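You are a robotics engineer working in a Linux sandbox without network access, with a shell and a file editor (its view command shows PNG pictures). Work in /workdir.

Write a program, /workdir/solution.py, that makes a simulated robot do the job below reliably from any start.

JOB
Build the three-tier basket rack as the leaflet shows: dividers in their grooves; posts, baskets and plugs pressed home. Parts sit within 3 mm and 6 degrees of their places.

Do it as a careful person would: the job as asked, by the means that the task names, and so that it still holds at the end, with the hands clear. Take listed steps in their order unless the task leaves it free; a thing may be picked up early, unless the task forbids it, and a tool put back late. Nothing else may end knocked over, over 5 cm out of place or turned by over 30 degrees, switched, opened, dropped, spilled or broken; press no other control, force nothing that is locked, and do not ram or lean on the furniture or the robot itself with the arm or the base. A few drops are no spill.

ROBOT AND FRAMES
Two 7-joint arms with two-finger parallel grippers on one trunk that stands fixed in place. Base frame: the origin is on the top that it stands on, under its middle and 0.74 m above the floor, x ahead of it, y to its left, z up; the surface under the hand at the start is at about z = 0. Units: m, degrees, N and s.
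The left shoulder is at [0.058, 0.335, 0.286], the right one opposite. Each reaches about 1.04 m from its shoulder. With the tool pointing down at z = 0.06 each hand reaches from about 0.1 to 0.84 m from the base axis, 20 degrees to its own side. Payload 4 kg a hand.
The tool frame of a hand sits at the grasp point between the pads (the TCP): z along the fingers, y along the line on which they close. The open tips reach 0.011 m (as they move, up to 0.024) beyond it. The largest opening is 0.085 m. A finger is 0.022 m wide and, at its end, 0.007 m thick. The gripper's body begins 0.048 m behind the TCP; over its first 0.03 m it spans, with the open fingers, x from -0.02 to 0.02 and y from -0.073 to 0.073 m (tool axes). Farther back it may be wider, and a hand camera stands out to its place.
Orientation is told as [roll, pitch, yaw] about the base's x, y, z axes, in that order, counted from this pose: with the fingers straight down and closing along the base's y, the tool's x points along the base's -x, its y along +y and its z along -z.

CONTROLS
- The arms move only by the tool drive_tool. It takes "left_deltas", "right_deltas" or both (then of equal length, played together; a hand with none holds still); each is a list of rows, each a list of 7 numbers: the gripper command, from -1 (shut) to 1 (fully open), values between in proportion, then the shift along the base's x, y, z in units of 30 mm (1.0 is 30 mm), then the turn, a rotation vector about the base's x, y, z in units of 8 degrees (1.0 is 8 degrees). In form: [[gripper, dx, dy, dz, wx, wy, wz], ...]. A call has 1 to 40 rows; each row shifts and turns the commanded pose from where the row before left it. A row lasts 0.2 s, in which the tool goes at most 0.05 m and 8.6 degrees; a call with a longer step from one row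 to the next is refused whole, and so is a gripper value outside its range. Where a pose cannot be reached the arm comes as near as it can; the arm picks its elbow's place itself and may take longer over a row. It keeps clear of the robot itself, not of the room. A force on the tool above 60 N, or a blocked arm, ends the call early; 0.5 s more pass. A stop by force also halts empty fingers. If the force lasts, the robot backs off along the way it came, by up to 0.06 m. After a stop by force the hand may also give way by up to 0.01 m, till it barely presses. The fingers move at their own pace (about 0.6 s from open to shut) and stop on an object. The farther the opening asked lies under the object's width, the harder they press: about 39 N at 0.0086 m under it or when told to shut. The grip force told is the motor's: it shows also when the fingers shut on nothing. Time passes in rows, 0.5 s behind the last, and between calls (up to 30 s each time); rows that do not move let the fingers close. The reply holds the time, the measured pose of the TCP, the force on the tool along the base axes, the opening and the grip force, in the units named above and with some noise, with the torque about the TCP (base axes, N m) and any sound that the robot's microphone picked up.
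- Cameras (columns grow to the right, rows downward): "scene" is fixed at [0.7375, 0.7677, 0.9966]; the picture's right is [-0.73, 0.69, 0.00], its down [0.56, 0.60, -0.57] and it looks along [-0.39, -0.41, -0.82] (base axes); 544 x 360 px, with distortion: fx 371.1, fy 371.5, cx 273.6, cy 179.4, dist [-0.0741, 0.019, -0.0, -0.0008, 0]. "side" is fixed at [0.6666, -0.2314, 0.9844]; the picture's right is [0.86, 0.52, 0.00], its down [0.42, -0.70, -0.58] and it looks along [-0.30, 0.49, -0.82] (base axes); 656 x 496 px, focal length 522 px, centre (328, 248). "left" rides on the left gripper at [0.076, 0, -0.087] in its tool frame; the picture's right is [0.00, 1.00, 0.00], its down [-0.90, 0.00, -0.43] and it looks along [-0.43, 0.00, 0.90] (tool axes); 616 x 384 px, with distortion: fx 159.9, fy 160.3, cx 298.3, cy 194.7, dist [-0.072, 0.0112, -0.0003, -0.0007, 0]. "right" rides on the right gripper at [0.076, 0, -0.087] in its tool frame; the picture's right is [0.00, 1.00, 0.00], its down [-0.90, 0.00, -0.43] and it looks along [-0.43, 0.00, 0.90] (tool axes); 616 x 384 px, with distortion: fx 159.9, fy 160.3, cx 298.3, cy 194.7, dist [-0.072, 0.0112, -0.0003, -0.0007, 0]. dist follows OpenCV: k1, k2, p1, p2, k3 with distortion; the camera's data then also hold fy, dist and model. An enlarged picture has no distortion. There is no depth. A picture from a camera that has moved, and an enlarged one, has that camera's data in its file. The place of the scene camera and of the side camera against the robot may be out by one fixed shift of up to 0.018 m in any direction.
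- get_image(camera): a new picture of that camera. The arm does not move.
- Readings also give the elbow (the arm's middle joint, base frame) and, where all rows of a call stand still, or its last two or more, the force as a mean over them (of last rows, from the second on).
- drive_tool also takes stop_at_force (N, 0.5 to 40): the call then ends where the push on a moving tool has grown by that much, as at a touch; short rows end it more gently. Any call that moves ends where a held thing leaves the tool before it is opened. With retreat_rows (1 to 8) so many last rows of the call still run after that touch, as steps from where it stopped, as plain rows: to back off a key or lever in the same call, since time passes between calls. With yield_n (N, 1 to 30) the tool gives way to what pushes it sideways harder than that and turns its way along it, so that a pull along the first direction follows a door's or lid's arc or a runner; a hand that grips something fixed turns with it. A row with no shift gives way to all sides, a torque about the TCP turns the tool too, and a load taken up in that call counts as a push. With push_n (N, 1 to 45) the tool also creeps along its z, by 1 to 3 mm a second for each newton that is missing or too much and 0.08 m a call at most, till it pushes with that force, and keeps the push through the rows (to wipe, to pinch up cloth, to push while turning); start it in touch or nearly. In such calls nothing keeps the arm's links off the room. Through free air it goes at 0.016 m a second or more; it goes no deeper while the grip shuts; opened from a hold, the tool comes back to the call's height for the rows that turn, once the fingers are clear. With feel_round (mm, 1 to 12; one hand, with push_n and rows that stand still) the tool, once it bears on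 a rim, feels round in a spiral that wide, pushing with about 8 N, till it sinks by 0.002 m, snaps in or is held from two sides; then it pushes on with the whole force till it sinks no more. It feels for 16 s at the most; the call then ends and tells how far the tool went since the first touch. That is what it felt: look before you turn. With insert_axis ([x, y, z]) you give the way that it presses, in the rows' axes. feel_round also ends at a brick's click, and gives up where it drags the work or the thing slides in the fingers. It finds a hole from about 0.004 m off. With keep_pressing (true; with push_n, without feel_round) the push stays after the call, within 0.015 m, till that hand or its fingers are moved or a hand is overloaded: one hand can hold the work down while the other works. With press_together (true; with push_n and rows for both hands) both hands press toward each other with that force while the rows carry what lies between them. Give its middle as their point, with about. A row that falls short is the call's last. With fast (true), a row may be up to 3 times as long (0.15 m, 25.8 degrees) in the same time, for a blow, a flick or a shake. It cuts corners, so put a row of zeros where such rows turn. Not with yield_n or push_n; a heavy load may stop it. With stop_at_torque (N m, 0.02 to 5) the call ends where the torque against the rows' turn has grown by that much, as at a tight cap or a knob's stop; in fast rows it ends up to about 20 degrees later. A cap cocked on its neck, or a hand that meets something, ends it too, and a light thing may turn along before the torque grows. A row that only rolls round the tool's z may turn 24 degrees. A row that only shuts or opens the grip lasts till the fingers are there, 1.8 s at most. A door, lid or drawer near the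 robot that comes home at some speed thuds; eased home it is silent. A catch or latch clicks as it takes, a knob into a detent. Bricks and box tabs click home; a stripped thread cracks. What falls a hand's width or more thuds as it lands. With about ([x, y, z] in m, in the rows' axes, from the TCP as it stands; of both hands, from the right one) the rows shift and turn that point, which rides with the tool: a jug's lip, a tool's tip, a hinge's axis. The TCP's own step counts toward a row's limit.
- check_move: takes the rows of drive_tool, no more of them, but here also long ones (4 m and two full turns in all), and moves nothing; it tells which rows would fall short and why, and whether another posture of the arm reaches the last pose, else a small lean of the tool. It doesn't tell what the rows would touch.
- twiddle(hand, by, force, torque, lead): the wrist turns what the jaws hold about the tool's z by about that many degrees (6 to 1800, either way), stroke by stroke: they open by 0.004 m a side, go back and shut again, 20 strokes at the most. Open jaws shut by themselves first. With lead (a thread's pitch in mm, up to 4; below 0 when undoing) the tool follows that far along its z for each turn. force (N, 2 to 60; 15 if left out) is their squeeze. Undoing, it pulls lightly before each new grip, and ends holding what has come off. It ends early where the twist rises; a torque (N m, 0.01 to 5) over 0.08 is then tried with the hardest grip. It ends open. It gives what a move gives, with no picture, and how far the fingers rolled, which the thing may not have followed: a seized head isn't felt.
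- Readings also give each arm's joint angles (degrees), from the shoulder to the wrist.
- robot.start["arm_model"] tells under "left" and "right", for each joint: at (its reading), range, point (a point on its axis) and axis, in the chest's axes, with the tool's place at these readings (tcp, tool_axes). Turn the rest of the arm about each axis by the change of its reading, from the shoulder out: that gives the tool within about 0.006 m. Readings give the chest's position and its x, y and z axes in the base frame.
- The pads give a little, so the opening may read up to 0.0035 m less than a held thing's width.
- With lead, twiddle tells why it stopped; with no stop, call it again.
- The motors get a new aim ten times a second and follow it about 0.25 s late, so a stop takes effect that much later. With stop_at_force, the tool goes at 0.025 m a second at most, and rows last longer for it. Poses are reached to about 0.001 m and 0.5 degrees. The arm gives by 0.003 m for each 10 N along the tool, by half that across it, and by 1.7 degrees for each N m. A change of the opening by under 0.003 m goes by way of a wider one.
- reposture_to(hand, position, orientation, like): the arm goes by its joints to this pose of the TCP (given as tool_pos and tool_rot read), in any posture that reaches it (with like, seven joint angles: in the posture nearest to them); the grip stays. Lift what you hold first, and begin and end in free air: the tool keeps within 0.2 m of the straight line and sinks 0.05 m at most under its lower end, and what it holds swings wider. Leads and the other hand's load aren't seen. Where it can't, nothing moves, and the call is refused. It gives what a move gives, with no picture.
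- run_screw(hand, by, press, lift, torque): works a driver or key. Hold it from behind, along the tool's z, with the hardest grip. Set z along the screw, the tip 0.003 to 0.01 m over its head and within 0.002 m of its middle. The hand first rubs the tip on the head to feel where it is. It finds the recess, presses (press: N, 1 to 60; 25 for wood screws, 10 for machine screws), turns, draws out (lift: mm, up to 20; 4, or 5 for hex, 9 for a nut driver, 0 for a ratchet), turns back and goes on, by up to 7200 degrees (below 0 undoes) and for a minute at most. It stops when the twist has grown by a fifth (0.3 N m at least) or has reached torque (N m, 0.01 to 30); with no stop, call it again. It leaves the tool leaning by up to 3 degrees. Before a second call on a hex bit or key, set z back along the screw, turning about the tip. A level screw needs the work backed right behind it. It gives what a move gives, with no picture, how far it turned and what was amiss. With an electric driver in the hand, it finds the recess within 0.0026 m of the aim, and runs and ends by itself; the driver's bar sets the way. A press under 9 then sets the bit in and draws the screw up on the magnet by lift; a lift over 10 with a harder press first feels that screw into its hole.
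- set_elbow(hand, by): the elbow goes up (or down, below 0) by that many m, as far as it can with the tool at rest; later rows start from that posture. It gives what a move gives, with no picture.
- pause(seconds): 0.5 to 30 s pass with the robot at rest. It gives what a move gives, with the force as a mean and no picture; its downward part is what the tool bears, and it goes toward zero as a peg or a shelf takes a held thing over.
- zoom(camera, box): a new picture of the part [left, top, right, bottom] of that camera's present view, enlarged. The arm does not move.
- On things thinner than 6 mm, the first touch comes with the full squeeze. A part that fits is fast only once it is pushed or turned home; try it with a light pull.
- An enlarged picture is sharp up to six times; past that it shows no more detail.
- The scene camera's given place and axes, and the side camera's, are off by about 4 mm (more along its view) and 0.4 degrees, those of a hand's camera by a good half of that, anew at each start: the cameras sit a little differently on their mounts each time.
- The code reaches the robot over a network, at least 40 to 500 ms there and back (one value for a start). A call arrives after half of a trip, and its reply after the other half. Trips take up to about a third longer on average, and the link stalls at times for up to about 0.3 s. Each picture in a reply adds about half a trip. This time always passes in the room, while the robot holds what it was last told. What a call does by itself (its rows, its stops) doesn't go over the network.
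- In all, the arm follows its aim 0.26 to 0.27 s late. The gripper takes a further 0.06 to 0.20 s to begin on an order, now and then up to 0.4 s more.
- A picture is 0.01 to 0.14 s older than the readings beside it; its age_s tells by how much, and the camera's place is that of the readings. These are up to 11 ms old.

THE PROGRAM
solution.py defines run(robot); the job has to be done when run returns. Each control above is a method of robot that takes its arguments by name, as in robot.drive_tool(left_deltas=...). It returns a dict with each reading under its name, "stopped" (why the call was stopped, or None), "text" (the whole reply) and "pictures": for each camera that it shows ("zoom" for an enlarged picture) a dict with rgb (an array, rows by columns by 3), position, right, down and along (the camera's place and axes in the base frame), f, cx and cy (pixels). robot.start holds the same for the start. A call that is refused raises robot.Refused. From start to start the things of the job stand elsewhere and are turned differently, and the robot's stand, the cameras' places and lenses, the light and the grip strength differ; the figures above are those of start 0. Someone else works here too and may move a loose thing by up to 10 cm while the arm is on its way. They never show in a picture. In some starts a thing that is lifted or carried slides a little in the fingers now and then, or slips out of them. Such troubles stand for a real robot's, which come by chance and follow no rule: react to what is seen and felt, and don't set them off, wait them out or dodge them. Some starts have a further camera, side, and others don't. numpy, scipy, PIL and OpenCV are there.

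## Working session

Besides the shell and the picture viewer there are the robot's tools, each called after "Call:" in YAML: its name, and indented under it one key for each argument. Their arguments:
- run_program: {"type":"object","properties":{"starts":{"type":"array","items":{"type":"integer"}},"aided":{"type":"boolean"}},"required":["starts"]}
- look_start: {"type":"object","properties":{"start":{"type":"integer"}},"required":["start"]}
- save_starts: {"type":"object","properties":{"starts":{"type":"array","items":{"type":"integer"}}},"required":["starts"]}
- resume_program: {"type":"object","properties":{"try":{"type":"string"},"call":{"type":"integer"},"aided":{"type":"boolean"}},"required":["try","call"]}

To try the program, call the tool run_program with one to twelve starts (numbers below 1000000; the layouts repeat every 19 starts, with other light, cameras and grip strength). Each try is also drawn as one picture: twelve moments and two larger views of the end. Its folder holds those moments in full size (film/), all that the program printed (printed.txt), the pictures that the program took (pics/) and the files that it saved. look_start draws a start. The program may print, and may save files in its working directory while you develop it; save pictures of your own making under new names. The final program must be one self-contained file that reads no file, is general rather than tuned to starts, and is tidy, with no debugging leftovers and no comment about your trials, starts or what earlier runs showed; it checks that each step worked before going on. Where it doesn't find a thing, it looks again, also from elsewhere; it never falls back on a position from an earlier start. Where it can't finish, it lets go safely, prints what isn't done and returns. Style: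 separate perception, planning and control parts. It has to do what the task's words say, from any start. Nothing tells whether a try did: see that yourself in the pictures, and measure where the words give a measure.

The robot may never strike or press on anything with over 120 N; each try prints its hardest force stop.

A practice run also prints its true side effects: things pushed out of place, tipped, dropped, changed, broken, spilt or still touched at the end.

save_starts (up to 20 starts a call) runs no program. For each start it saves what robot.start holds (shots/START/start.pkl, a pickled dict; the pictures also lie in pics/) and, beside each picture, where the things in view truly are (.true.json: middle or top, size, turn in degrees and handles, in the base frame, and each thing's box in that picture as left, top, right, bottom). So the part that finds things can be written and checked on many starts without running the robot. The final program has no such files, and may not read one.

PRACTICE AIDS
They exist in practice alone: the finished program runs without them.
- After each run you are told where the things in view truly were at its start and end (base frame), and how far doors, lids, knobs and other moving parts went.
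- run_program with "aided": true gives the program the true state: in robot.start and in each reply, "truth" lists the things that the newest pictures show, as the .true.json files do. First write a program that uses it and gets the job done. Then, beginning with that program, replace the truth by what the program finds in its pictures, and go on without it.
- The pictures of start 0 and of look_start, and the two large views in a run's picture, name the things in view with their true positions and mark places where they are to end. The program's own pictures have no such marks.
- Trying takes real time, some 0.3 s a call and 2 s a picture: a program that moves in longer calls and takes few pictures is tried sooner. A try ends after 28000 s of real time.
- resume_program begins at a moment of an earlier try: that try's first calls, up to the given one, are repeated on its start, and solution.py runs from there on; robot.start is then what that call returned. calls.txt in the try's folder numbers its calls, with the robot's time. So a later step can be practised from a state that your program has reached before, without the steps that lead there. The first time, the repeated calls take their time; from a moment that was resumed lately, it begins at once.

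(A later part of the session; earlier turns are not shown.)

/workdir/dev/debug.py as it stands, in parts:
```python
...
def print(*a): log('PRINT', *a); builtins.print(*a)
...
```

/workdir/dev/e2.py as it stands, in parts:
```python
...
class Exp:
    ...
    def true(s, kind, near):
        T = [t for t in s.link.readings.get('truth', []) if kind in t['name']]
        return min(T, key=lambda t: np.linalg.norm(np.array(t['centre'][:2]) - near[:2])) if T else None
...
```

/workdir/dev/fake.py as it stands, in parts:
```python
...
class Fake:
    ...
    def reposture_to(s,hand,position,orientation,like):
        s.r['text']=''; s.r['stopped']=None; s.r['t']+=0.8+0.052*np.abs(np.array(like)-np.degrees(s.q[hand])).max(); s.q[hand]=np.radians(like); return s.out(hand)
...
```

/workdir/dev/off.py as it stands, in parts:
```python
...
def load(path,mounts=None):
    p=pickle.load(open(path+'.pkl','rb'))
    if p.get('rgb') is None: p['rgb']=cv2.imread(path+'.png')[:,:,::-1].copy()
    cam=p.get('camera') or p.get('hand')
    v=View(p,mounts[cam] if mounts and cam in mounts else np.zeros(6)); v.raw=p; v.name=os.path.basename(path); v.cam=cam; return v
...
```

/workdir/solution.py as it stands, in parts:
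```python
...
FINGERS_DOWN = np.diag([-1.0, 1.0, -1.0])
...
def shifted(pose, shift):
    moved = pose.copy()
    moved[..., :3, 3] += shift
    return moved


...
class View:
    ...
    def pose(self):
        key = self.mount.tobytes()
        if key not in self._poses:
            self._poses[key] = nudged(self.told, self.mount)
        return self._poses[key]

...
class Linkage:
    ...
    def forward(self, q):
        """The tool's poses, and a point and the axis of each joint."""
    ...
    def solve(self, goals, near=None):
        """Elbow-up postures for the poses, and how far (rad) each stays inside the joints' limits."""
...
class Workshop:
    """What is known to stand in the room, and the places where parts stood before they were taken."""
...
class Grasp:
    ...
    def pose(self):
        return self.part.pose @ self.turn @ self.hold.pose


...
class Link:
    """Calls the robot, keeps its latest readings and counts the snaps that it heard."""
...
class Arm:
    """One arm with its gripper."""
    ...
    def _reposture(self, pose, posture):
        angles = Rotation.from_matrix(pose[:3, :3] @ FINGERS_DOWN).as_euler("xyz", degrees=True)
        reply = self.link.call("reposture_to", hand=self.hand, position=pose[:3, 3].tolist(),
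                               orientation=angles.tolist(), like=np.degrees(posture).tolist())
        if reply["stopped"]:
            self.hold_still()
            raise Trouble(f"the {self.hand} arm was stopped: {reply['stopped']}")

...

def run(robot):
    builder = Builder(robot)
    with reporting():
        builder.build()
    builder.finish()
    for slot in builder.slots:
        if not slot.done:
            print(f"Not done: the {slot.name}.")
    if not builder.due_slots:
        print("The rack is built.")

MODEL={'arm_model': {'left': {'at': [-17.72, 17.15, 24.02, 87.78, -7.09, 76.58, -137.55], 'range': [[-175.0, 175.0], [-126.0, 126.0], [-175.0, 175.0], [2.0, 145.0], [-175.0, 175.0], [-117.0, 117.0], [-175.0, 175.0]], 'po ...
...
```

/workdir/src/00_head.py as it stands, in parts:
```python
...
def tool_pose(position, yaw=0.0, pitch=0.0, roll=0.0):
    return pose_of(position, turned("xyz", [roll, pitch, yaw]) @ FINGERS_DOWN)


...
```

View /workdir/tmp/m.png

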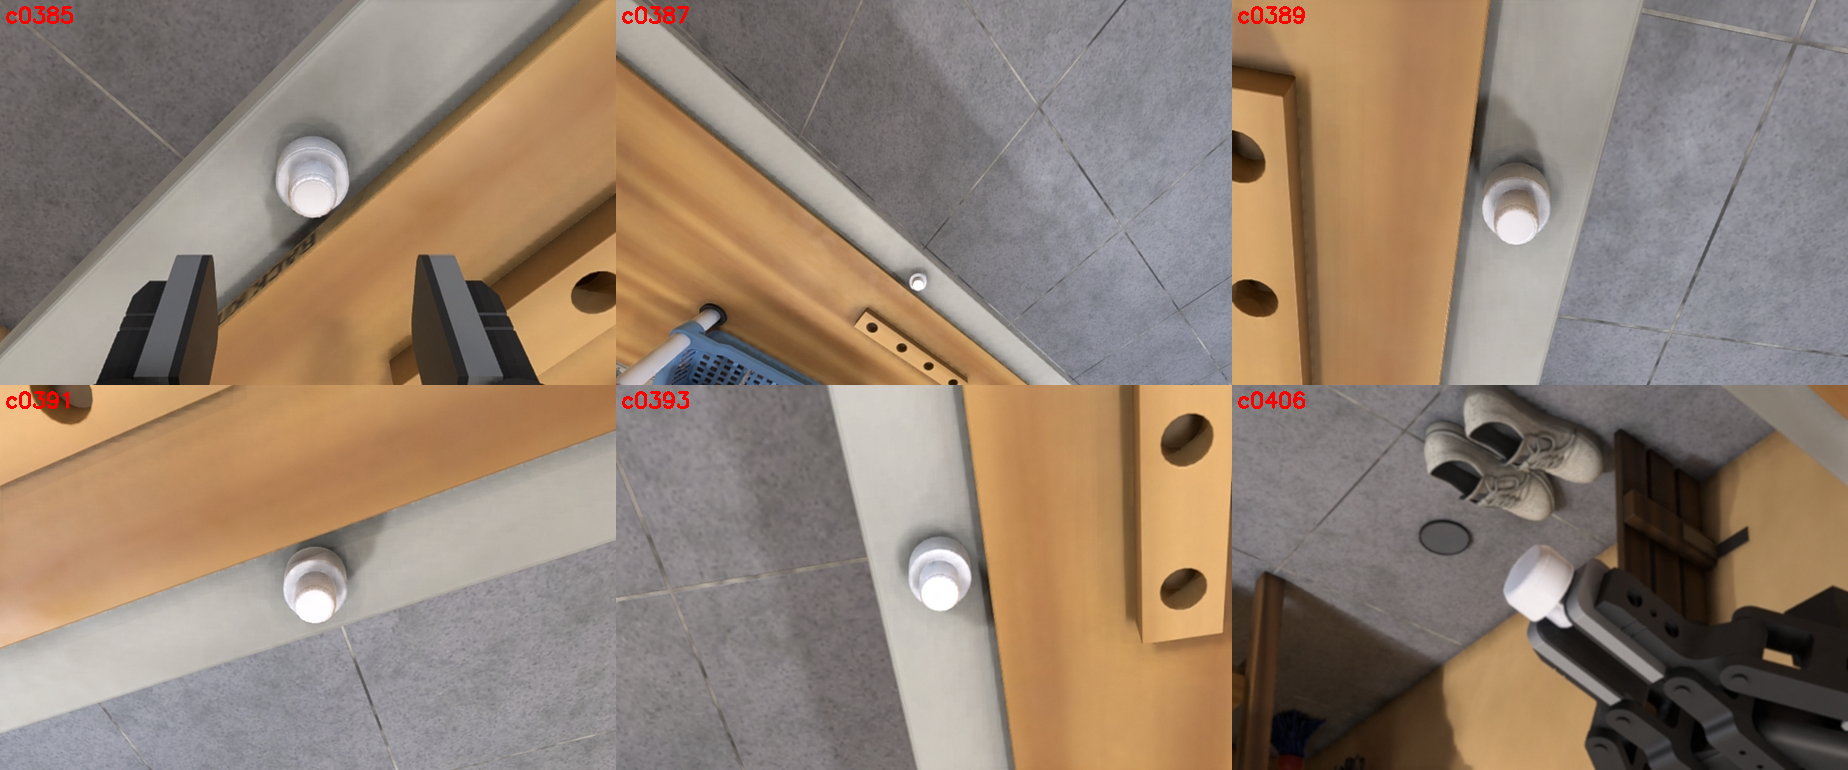

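```bash
cd /workdir && ls shots/4/pics; python - <<'E'
import json,glob,collections
for n in range(19):
    names=collections.Counter()
    T={}
    for f in glob.glob(f'/workdir/shots/{n}/pics/*.true.json'):
        j=json.load(open(f))
        for t in (j if isinstance(j,list) else next(v for v in j.values() if isinstance(v,list))): T[t['name'],tuple(t['centre'])]=t
    print(n,dict(collections.Counter(k[0] for k in T)), [(k[1],T[k]['tilt']) for k in T if 'plug' in k[0] or 'cap' in k[0]])
E
dev/mm 2 1.4 shots/4/pics/*scene.png shots/4/pics/*side.png shots/4/pics/*left.png shots/4/pics/*right.png
```

```text
000_left.json
000_left.png
000_left.true.json
000_right.json
000_right.png
000_right.true.json
000_scene.json
000_scene.png
000_scene.true.json
000_side.json
000_side.png
000_side.true.json
0 {'grey divider': 4, 'pink basket': 1, 'yellow basket': 1, 'short post': 8, 'domed plug': 2} [((0.343, 0.125, 0.024), 0), ((0.484, 0.213, 0.012), 0)]
1 {'grey divider': 4, 'pink basket': 1, 'yellow basket': 1, 'short post': 8, 'domed plug': 2} [((0.35, -0.189, 0.012), 0), ((0.417, 0.482, 0.024), 0)]
2 {'grey divider': 4, 'pink basket': 1, 'yellow basket': 1, 'short post': 8, 'domed plug': 2} [((0.323, 0.308, 0.024), 0), ((0.251, 0.13, 0.024), 0)]
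3 {'grey divider': 4, 'pink basket': 1, 'yellow basket': 1, 'short post': 8, 'domed plug': 2} [((0.411, 0.44, 0.024), 0), ((0.459, 0.082, 0.024), 0)]
4 {'grey divider': 4, 'pink basket': 1, 'yellow basket': 1, 'short post': 8, 'domed plug': 2} [((0.349, 0.227, 0.024), 0), ((0.397, 0.314, 0.024), 0)]
5 {'grey divider': 4, 'pink basket': 1, 'yellow basket': 1, 'short post': 8, 'domed plug': 2} [((0.489, -0.167, 0.012), 0), ((0.406, 0.322, 0.024), 0)]
6 {'grey divider': 4, 'pink basket': 1, 'yellow basket': 1, 'short post': 8, 'domed plug': 2} [((0.455, -0.071, 0.024), 0), ((0.483, 0.229, 0.012), 0)]
7 {'grey divider': 4, 'pink basket': 1, 'yellow basket': 1, 'short post': 8, 'domed plug': 2} [((0.171, 0.147, 0.024), 0), ((0.488, -0.151, 0.012), 0)]
8 {'grey divider': 4, 'pink basket': 1, 'yellow basket': 1, 'short post': 8, 'domed plug': 2} [((0.443, 0.281, 0.024), 0), ((0.426, 0.125, 0.024), 0)]
9 {'grey divider': 4, 'pink basket': 1, 'yellow basket': 1, 'short post': 8, 'domed plug': 2} [((0.49, 0.437, 0.012), 0), ((0.368, 0.35, 0.024), 0)]
10 {'grey divider': 4, 'pink basket': 1, 'yellow basket': 1, 'short post': 8, 'domed plug': 2} [((0.438, 0.108, 0.024), 0), ((0.452, 0.317, 0.024), 0)]
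11 {'grey divider': 4, 'pink basket': 1, 'yellow basket': 1, 'short post': 8, 'domed plug': 2} [((0.439, 0.108, 0.024), 0), ((0.452, -0.053, 0.024), 0)]
12 {'grey divider': 4, 'pink basket': 1, 'yellow basket': 1, 'short post': 8, 'domed plug': 2} [((0.418, 0.127, 0.024), 0), ((0.422, -0.141, 0.024), 0)]
13 {'grey divider': 4, 'pink basket': 1, 'yellow basket': 1, 'short post': 8, 'domed plug': 2} [((0.456, -0.017, 0.024), 0), ((0.443, 0.258, 0.024), 0)]
14 {'grey divider': 4, 'pink basket': 1, 'yellow basket': 1, 'short post': 8, 'domed plug': 2} [((0.344, 0.212, 0.024), 0), ((0.395, -0.162, 0.012), 0)]
15 {'grey divider': 4, 'pink basket': 1, 'yellow basket': 1, 'short post': 8, 'domed plug': 2} [((0.381, 0.376, 0.024), 0), ((0.487, 0.01, 0.012), 0)]
16 {'grey divider': 4, 'pink basket': 1, 'yellow basket': 1, 'short post': 8, 'domed plug': 2} [((0.436, 0.188, 0.024), 0), ((0.384, 0.376, 0.024), 0)]
17 {'grey divider': 4, 'pink basket': 1, 'yellow basket': 1, 'short post': 8, 'domed plug': 2} [((0.424, 0.388, 0.024), 0), ((0.487, 0.163, 0.012), 0)]
18 {'grey divider': 4, 'pink basket': 1, 'yellow basket': 1, 'short post': 8, 'domed plug': 2} [((0.34, 0.382, 0.024), 0), ((0.485, 0.18, 0.012), 0)]
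```

View /workdir/runs/019_start23/film.png

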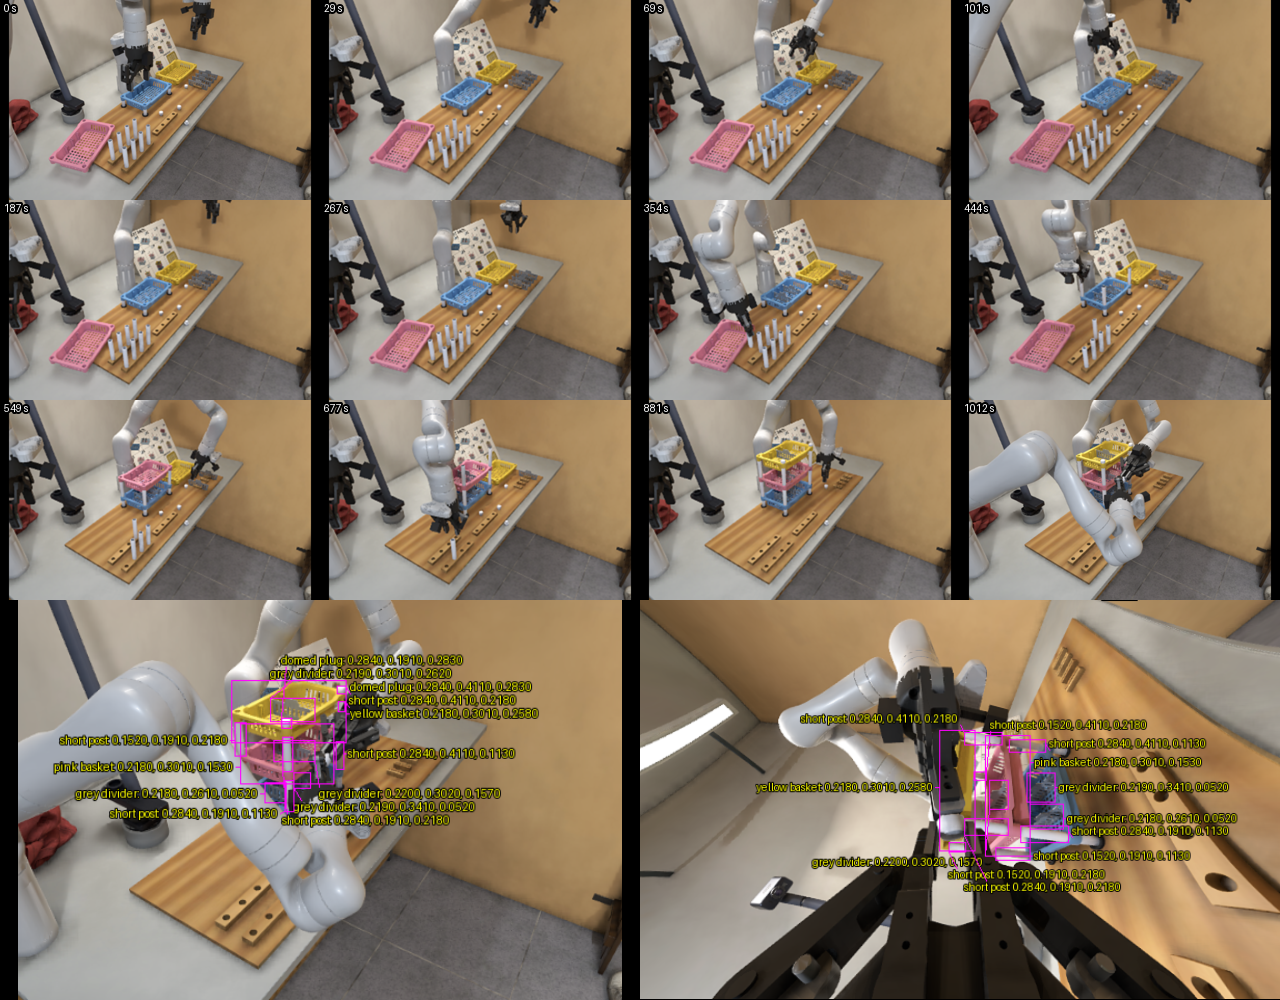

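```bash
cd /workdir && cat > tmp/exp_refuse.py <<'E'

def run(robot):
    link = Link(robot); W = Workshop()
    link.readings.setdefault("arm_model", MODEL["arm_model"])
    for k in ("chest position", "chest axes"): link.readings.setdefault(k, MODEL[k])
    arm = Arm(link, "right", W); arm.command = -0.05
    like = np.radians([14.0, 62.93, 0.0, 115.22, -102.32, 106.29, 71.8])
    above = arm.linkage.forward(like)[0][0]
    def goq(q, label):
        P, pts, _ = arm.linkage.forward(q)
        try: arm._reposture(P[0], q); r = True
        except Trouble as t: r = False
        print(label, 'ok' if r else 'REFUSED', (P[0, :3, 3] * 1000).round(), 'wrist', (pts[0, 5] * 1000).round(), np.degrees(q).round()); return r
    q0 = arm.posture
    for s in (0.5, 0.6, 0.7, 0.8, 0.9, 1.0):
        if not goq(q0 + (like - q0) * s, s): break
    home = arm.posture
    for d in ((0, 0, 0.015), (0, 0, 0.03), (0, 0, 0.06), (0.05, 0, 0), (0.1, -0.03, 0), (0, -0.1, 0), (-0.05, -0.05, 0), (0.1, -0.1, -0.03)):
        q = arm.linkage.solve(shifted(above, d), near=like)[0][0]
        if goq(q, d): goq(home, 'home')
    print(robot.check_move(right_deltas=[[0, *((above - arm.pose)[:3, 3] / 0.03), *(np.degrees(Rotation.from_matrix(above[:3, :3] @ arm.pose[:3, :3].T).as_rotvec()) / 8)]])['text'][:600])
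    angles = Rotation.from_matrix(above[:3, :3] @ FINGERS_DOWN).as_euler("xyz", degrees=True)
    try: r = robot.reposture_to(hand='right', position=above[:3, 3].tolist(), orientation=angles.tolist()); print('free', r['right_joint angles'])
    except robot.Refused as e: print('free refused', e)
E
python - <<'E'
s=open('/workdir/solution.py').read()
i=s.rindex('\ndef run(robot):')
open('/workdir/solution.py','w').write(s[:i]+open('/workdir/tmp/exp_refuse.py').read())
E
```

```text
(no output)
```

Call:
resume_program:
  try: "018_start23"
  call: 409
  aided: true

```text
start 23: the program ran to its end; ended at 1028 s after 24 calls; force stops 0; side effects: desk cap is still touched; picture: runs/020_start23/film.png
truly, at the start (base frame, m): grey divider middle [0.385, 0.55, 0.037], turned 90.0 degrees; grey divider middle [0.385, 0.595, 0.037], turned 90.0 degrees; grey divider middle [0.385, 0.64, 0.037], turned 90.0 degrees; grey divider middle [0.385, 0.685, 0.037], turned 90.0 degrees; pink basket middle [0.218, -0.12, 0.036], turned 107.0 degrees; yellow basket middle [0.218, 0.605, 0.036], turned 90.0 degrees; short post middle [0.415, -0.105, 0.067], turned 90.0 degrees; short post middle [0.415, -0.059, 0.067], turned 90.0 degrees; short post middle [0.415, -0.013, 0.067], turned 90.0 degrees; short post middle [0.415, 0.033, 0.067], turned 90.0 degrees; short post middle [0.35, -0.105, 0.067], turned 90.0 degrees; short post middle [0.35, -0.059, 0.067], turned 90.0 degrees; short post middle [0.35, -0.013, 0.067], turned 90.0 degrees; short post middle [0.35, 0.033, 0.067], turned 90.0 degrees; domed plug middle [0.349, 0.227, 0.024], turned 164.0 degrees; domed plug middle [0.397, 0.314, 0.024], turned -44.0 degrees
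truly, at the end (base frame, m): grey divider middle [0.22, 0.302, 0.157], turned 90.0 degrees; grey divider middle [0.218, 0.261, 0.052], turned 90.0 degrees; grey divider middle [0.219, 0.341, 0.052], turned 90.0 degrees; grey divider middle [0.219, 0.301, 0.262], turned 90.0 degrees; pink basket middle [0.218, 0.301, 0.153], turned 90.0 degrees; yellow basket middle [0.218, 0.301, 0.258], turned 90.0 degrees; short post middle [0.152, 0.411, 0.113], turned 60.0 degrees; short post middle [0.152, 0.411, 0.218], turned 165.0 degrees; short post middle [0.284, 0.411, 0.218], turned 90.0 degrees; short post middle [0.152, 0.191, 0.218], turned 119.0 degrees; short post middle [0.284, 0.191, 0.113], turned 150.0 degrees; short post middle [0.284, 0.411, 0.113], turned -166.0 degrees; short post middle [0.152, 0.191, 0.113], turned 134.0 degrees; short post middle [0.284, 0.191, 0.218], turned 135.0 degrees; domed plug middle [0.284, 0.191, 0.283], turned 103.0 degrees; domed plug middle [0.284, 0.411, 0.283], turned 31.0 degrees
0.5 ok [262.  87. 264.] wrist [ 435. -169.  248.] [ 23.  51.  -0. 114. -80.  95.  82.]
0.6 ok [292.  89. 265.] wrist [ 437. -182.  230.] [ 21.  53.  -0. 114. -84.  98.  80.]
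0.7 ok [323.  87. 265.] wrist [ 438. -195.  213.] [ 19.  56.  -0. 115. -89. 100.  78.]
0.8 ok [356.  82. 263.] wrist [ 438. -209.  196.] [ 18.  58.  -0. 115. -93. 102.  76.]
0.9 ok [389.  73. 258.] wrist [ 436. -222.  179.] [ 16.  61.  -0. 115. -98. 104.  74.]
1.0 ok [422.  60. 252.] wrist [ 433. -236.  163.] [  14.   63.    0.  115. -102.  106.   72.]
(0, 0, 0.015) ok [422.  60. 267.] wrist [ 433. -236.  178.] [  14.   61.    0.  116. -103.  106.   70.]
home ok [423.  61. 251.] wrist [ 436. -236.  163.] [  12.   63.   -2.  115. -101.  104.   72.]
(0, 0, 0.03) ok [422.  60. 282.] wrist [ 433. -236.  193.] [  14.   58.    0.  117. -103.  106.   69.]
home ok [423.  61. 251.] wrist [ 436. -236.  163.] [  12.   63.   -2.  115. -101.  104.   72.]
(0, 0, 0.06) ok [422.  60. 312.] wrist [ 433. -236.  223.] [  14.   54.    0.  118. -104.  105.   65.]
home ok [423.  61. 251.] wrist [ 436. -236.  163.] [  12.   63.   -2.  115. -101.  104.   72.]
(0.05, 0, 0) ok [472.  60. 252.] wrist [ 483. -236.  163.] [  12.   64.    0.  106. -103.  105.   63.]
home ok [423.  61. 251.] wrist [ 436. -236.  163.] [  12.   63.   -2.  115. -101.  104.   72.]
(0.1, -0.03, 0) ok [522.  30. 252.] wrist [ 533. -266.  163.] [   8.   65.    0.   97. -100.  104.   55.]
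home ok [423.  61. 251.] wrist [ 436. -236.  163.] [  12.   63.   -2.  115. -101.  104.   72.]
(0, -0.1, 0) ok [422. -40. 252.] wrist [ 433. -336.  163.] [ -1.  63.   0. 117. -87. 107.  74.]
home ok [423.  61. 251.] wrist [ 436. -236.  163.] [  12.   63.   -2.  115. -101.  104.   72.]
(-0.05, -0.05, 0) ok [372.  10. 252.] wrist [ 383. -286.  163.] [  8.  64.   0. 126. -93. 107.  83.]
home ok [423.  61. 251.] wrist [ 436. -236.  163.] [  12.   63.   -2.  115. -101.  104.   72.]
(0.1, -0.1, -0.03) ok [522. -40. 222.] wrist [ 533. -336.  133.] [ -1.  69.   0.  96. -91. 107.  58.]
home ok [423.  61. 251.] wrist [ 436. -236.  163.] [  12.   63.   -2.  115. -101.  104.   72.]
every row is in reach
free [4.4, 64.3, -13.0, 114.6, -97.6, 94.8, 73.8]
```

```bash
cd /workdir && cat tmp/loaderr.py && python tmp/loaderr.py '018*' | cut -c1-200 | head -70
```

```text
exec(open('/workdir/dev/off.py').read())
import re
for d in sorted(glob.glob('/workdir/runs/'+sys.argv[1])):
    L=open(d+'/log.txt').read().split('\n'); fails=[]; n=0
    for l in L:
        m=re.match(r'#(\d+)',l)
        if m: n=int(m[1])
        if 'did not go in' in l or 'slipped' in l: fails.append((n,'F' if 'go in' in l else 'SLIP'))
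    out=[]
    for f in sorted(glob.glob(d+'/c*.pkl')):
        p=pickle.load(open(f,'rb'))
        if not p.get('load') or p['tag'] not in ('bring','measure_load'): continue
        kind,c,P,h=p['load']
        if p['tag']=='measure_load' and kind!='basket': continue
        T=[t for t in p['readings'].get('truth') or [] if kind in t['name']]
        if not T: continue
        m=middle_of(kind,P); t=min(T,key=lambda t:np.linalg.norm(t['centre']-m)); e=(t['centre']-m)*1000
        if np.linalg.norm(e)>40: continue
        R=p['readings']; r,pp,y=R[h+'_tool_rot']; Tl=tool_pose(R[h+'_tool_pos'],y,0,0); e=e@Tl[:3,:3]*(1,1,-1)
        out.append((int(f[-8:-4]),f"{kind[:2]}{h[0]}({e[0]:.0f},{e[1]:.0f},{e[2]:.0f}){'t%d'%t['tilt'] if t['tilt'] else ''}"))
    print(d[-7:],' '.join(x for _,x in sorted(out+fails)[:34]))
start21 dil(2,-0,-0) F dil(2,-0,-13) F dil(2,-1,-13) F
start23 dil(2,0,0) dil(2,-0,0) pol(1,0,-0) pol(1,0,-1) pol(1,0,0) pol(0,1,-0) bal(1,-1,-1)t1 bal(1,-1,-1) dil(2,0,1) pol(0,0,-0)t1 pol(1,-0,-1) pol(2,0,0) pol(1,-0,-1) bal(-1,1,-1)t1 bal(-0,1,-0) dil(
start24 dil(1,0,0) dil(3,-1,0) pol(2,-0,-0) pol(3,0,-0) pol(2,0,-0) pol(1,1,0) bal(1,-1,-0)t1 bal(1,1,-1) dil(0,-0,1) pol(2,0,-0) pol(2,0,-0) pol(2,-0,0) F pol(-2,0,-1) pol(1,-0,-1) bal(-1,1,-1)t1 bal
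start25 dil(1,-0,0) dil(2,-0,-0) pol(1,-0,-1) pol(2,-0,-1) F pol(-1,0,-0) por(-1,-0,1) por(-1,0,0) bar(-0,-0,-1)t1 bar(-1,1,2) dil(1,0,1) pol(2,0,0) pol(1,-0,-1) F pol(1,-0,0) pol(2,-0,-1) pol(2,0,0) 
start26 dil(1,-0,1) dil(2,0,0) pol(0,0,-0) pol(1,1,-0) pol(1,0,-0) pol(-1,-1,-3)t1 bal(-1,-1,-1)t1 bal(0,2,-0) dil(1,-0,0) pol(0,0,-3) F pol(1,1,1) pol(0,-0,0) pol(-1,0,-1) pol(0,0,-1) bal(2,2,-1)t1 b
start29 dil(1,0,-24)t1 SLIP dil(3,0,-0) F dil(1,-0,0) F dil(0,0,1)t1 F dil(1,-0,-18) F dil(1,-1,0)t1 F dil(1,-1,-0)t1 F
start30 dil(3,-0,0) dil(3,0,-0) pol(1,-0,-1) pol(1,1,-0) por(-1,1,-1) por(1,-0,-1) bar(0,1,0)t1 bar(-1,-1,0) dil(2,-0,0) pol(1,0,-0)t1 pol(2,-0,-0)t1 pol(1,-0,-1) pol(2,-0,-1) bal(-0,1,-1)t1 bal(-0,0,
start31 dil(1,-1,-0) dil(0,-1,-0) pol(1,-0,-0) pol(0,1,-0) pol(2,0,-0) pol(0,1,-1) bal(1,-0,-0)t1 bal(1,1,0) dil(1,-0,-0) pol(2,-0,-1) F pol(-1,0,0) pol(1,-0,-0) pol(1,0,0) pol(2,-0,0)t1 bal(1,-1,-1)t
start32 dil(1,-0,-0) dil(2,-0,0) pol(1,1,-0) pol(1,-0,-0) pol(0,1,0)t1 pol(0,1,-0) bal(0,-0,-1)t1 bal(1,-0,0) dil(1,-0,0) pol(2,-0,-0) pol(1,-0,-1) pol(1,0,-0) pol(1,0,-1) bal(-1,1,-1)t1 bal(-1,-0,-0)
start34 dil(3,-1,-1) dil(3,0,0) pol(2,1,-0) F pol(-0,0,-2) por(1,1,1)t1 por(3,-0,-0) por(1,0,-0) bar(1,-1,-1)t1 bar(1,0,0) dil(2,-0,-8) pol(2,0,-0) pol(1,-0,-1) pol(1,0,-1) pol(2,0,0) bal(0,1,-1)t1 ba
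start35 dil(4,1,0) dil(2,-0,-0) pol(1,1,-0) F pol(2,-1,1) pol(2,0,-1) pol(-1,0,-0) pol(3,-0,-0) bal(0,-1,-8)t2 bal(1,-0,-1) dil(2,0,1) pol(0,0,-0) F pol(2,-1,1) por(-0,-2,-0) pol(1,0,-0) pol(1,-0,-0) 
start37 dil(2,-0,1) dil(3,-0,-0)t1 pol(1,0,-0) pol(1,1,-0) pol(-0,0,-0) pol(2,0,-0) bal(-0,-1,-1)t1 bal(-1,-1,-0) dil(2,-0,0) pol(0,-0,-0) pol(0,0,-0)t1 pol(1,-0,-0) pol(-0,-0,0) bal(-0,1,-1)t1 bal(-0
```

```bash
cd /workdir && cat > tmp/aim.py <<'E'
exec(open('/workdir/dev/off.py').read())
import re,collections
S=collections.defaultdict(list)
for d in sorted(glob.glob('/workdir/runs/'+sys.argv[1])):
    L=open(d+'/log.txt').read().split('\n'); out=[]; first=True; start=None
    for i,l in enumerate(L):
        if '=====' in l: first=True; k=0
        m=re.match(r'#\d+ t=\S+ (\w) .*-> \[(.*?)\] \[(.*?)\] F\[(.*?)\]',l)
        if m: h=m[1]; pos=np.array(eval(m[2])); yaw=eval(m[3])[2]; F=np.array(eval(m[4]))
        m=re.match(r'  @entered (\w+) (\w+) at \[(.*?)\]',l)
        if m and m[1] in('post','plug'):
            e=np.array(m[3].split(),float); R=tool_pose((0,0,0),yaw)[:3,:3]; e=e@R; f=F@R
            if m[2]=='True':
                out.append(f"{m[1][:2]}{h}{'' if first else '*'}({e[0]:.1f},{e[1]:.1f})"); S[m[1],h,first].append(np.r_[e[:2],f[:2]])
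            first=False
    print(d[-7:],' '.join(out))
for k,v in sorted(S.items()): print(k,len(v),np.mean(v,0).round(2),np.std(v,0).round(2))
E
python tmp/aim.py '018*'; sed -n '/^def calibrate/,/^def /p' src/20_perception.py; grep -n "FLOOR_LEVEL =\|HOLES =" -A3 src/20_perception.py
```

```text
start21 
start23 pol(0.3,0.4) pol(-0.2,0.4) pol(0.1,0.4) pol(0.0,0.1) pol(0.7,-1.1) pol(1.0,0.5) pol(0.4,-1.0) pol(0.9,-0.4) pll(0.7,-1.1) pll(1.7,-0.6) pll(0.1,-0.1)
start24 pol(0.7,-0.6) pol(0.9,-0.2) pol(-2.1,0.5) pol(-0.6,-0.6) pol(1.4,-0.7) pol(0.5,-0.2) pol*(1.9,-0.5) pol(1.2,-0.5) pll(0.6,-0.5) pll(1.3,0.3) pll(-0.2,1.2) pll(-0.4,-0.4)
start25 pol(0.9,-0.5) pol*(0.2,0.2) por(0.3,-1.3) por(-0.1,-0.0) pol(1.4,-0.8) pol*(0.8,-0.7) pol(-0.2,-0.7) pol(-0.5,-0.5) pll(1.0,-0.6) pll(0.3,-1.2) pll(-0.0,-1.3) pll(-0.4,0.3)
start26 pol(-0.5,-0.3) pol(0.3,-0.2) pol(0.1,0.4) pol(0.3,-0.7) pol*(-0.4,-3.0) pol(0.9,0.0) pol(-0.4,-1.6) pol(0.2,0.2) pll(-0.5,-0.5) pll(1.1,0.0) pll*(-1.4,0.6) pll*(1.2,-0.2)
start29 
start30 pol(0.5,-0.5) pol(0.6,0.5) por(0.6,-0.6) por(-0.0,-0.4) pol(1.1,-0.4) pol(1.0,0.2) pol(0.4,-0.7) pol(0.5,-0.3) pll(0.6,-1.8) pll(-1.4,-1.1) pll(-0.4,-0.6) pll(-0.2,-0.0)
start31 pol(0.5,0.2) pol(0.6,-0.4) pol(0.1,-0.3) pol(-0.5,0.2) pol*(1.3,-0.3) pol(0.3,0.3) pol(-0.7,-0.8) pol(-0.1,-0.4) pll(0.5,-0.5) pll(1.3,-0.7) pll(-0.4,0.4) pll(-1.0,-0.9)
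start32 pol(0.4,0.8) pol(0.5,0.1) pol(0.4,0.2) pol(-0.0,0.8) pol(0.5,0.4) pol(0.2,0.6) pol(-0.4,-0.0) pol(0.4,-0.6) pll(1.0,-0.0) pll(0.1,1.7) pll(-0.2,0.6) pll(0.5,0.5)
start34 pol*(0.3,-0.2) por(-0.4,-1.1) por(-1.5,-0.5) por(-0.6,0.4) pol(0.7,-0.3) pol(-0.0,-0.1) pol(0.4,-0.6) pol(0.9,0.1) pll(0.3,-0.7) pll(0.2,-0.1) pll(1.2,-0.8)
start35 pol*(-2.5,-0.5) pol(0.4,-0.5) pol(0.0,-0.7) pol(-0.6,-0.4) pol*(-2.0,0.1) por(0.2,-1.5) pol(-0.3,-1.0) pol(-0.1,0.2) pll(1.0,-0.8) pll(-0.8,-0.8) pll(-0.0,-1.6) pll(0.9,-0.4)
start37 pol(0.3,-0.7) pol(0.4,-0.1) pol(0.9,-0.8) pol(-0.3,-0.2) pol(1.0,-0.6) pol(1.6,-0.8) pol(-0.3,-1.3) pol(0.6,-0.5) pll(1.0,0.7) pll(1.8,1.1) pll(0.1,0.4) pll(-0.9,0.1)
('plug', 'l', False) 2 [-0.1   0.17  0.04 -2.48] [1.3  0.38 4.76 0.36]
('plug', 'l', True) 36 [ 0.29 -0.27 -0.12  0.25] [0.77 0.77 1.56 1.73]
('post', 'l', False) 8 [-0.04 -0.61 -1.6   0.26] [1.43 0.94 0.62 1.1 ]
('post', 'l', True) 64 [ 0.31 -0.25 -1.7   0.4 ] [0.61 0.51 1.03 0.88]
('post', 'r', True) 8 [-0.2  -0.64  1.59  2.85] [0.6  0.59 1.17 1.02]
def calibrate(sightings, mounts, top):
    """Corrects the cameras' mounts in place from sightings of one basket that stood still; gives its pose."""
    pose = level_pose((*sightings[0].pose[:2, 3], top), yaw_of(sightings[0].pose))
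    which = [[sighting.view.mount is mount for mount in mounts].index(True) for sighting in sightings]
    mount_doubt = np.tile([0.002, 0.002, 0.004] + [0.004] * 3, len(mounts))
    view_doubt = np.tile([0.00025] * 3 + [0.0005] * 3, len(sightings))

    def misfit(x):
        basket = nudged(pose, x[:6])
        shared, own = x[6:6 + len(mount_doubt)], x[6 + len(mount_doubt):]
        errors = [0.3 * shared / mount_doubt, 0.3 * own / view_doubt, 0.3 * x[2:5] / 0.0003]
        for sighting, i, extra in zip(sightings, which, own.reshape(-1, 6)):
            camera = nudged(sighting.view.told, shared[6 * i:6 * i + 6] + extra)
            misses = (sighting.view.project(transform(basket, sighting.holes), camera) - sighting.pixels).ravel()
            errors.append(0.5 * _softened(misses, 0.7))
        return np.concatenate(errors)

    x = least_squares(misfit, np.zeros(6 + len(mount_doubt) + len(view_doubt)), x_scale=0.001, max_nfev=12).x
    for i, mount in enumerate(mounts):
        mount[:] = x[6 + 6 * i:12 + 6 * i]
    return nudged(pose, x[:6])


90:FLOOR_LEVEL = -0.045
91-HOLE_PITCH = np.array([0.01332, 0.01309])
92-HOLE_CELLS = np.array([cell for cell in lattice(range(15), range(8)) if tuple(cell) not in ((7, 3), (7, 4))])
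93:HOLES = np.column_stack([(HOLE_CELLS - (7, 3.5)) * HOLE_PITCH, np.full(len(HOLE_CELLS), FLOOR_LEVEL)])
94-_CORNER = 0.012 * np.array([(np.cos(a), np.sin(a), 0) for a in np.arange(12) * np.pi / 6])
95-BASKET_HULL = np.vstack([(SOCKETS[:, None] + _CORNER + (0, 0, z)).reshape(-1, 3) for z in (0, -0.022)]
96-                        + [lattice((-0.106, 0.106), (-0.060, 0.060), (-BASKET_HEIGHT,))])
```

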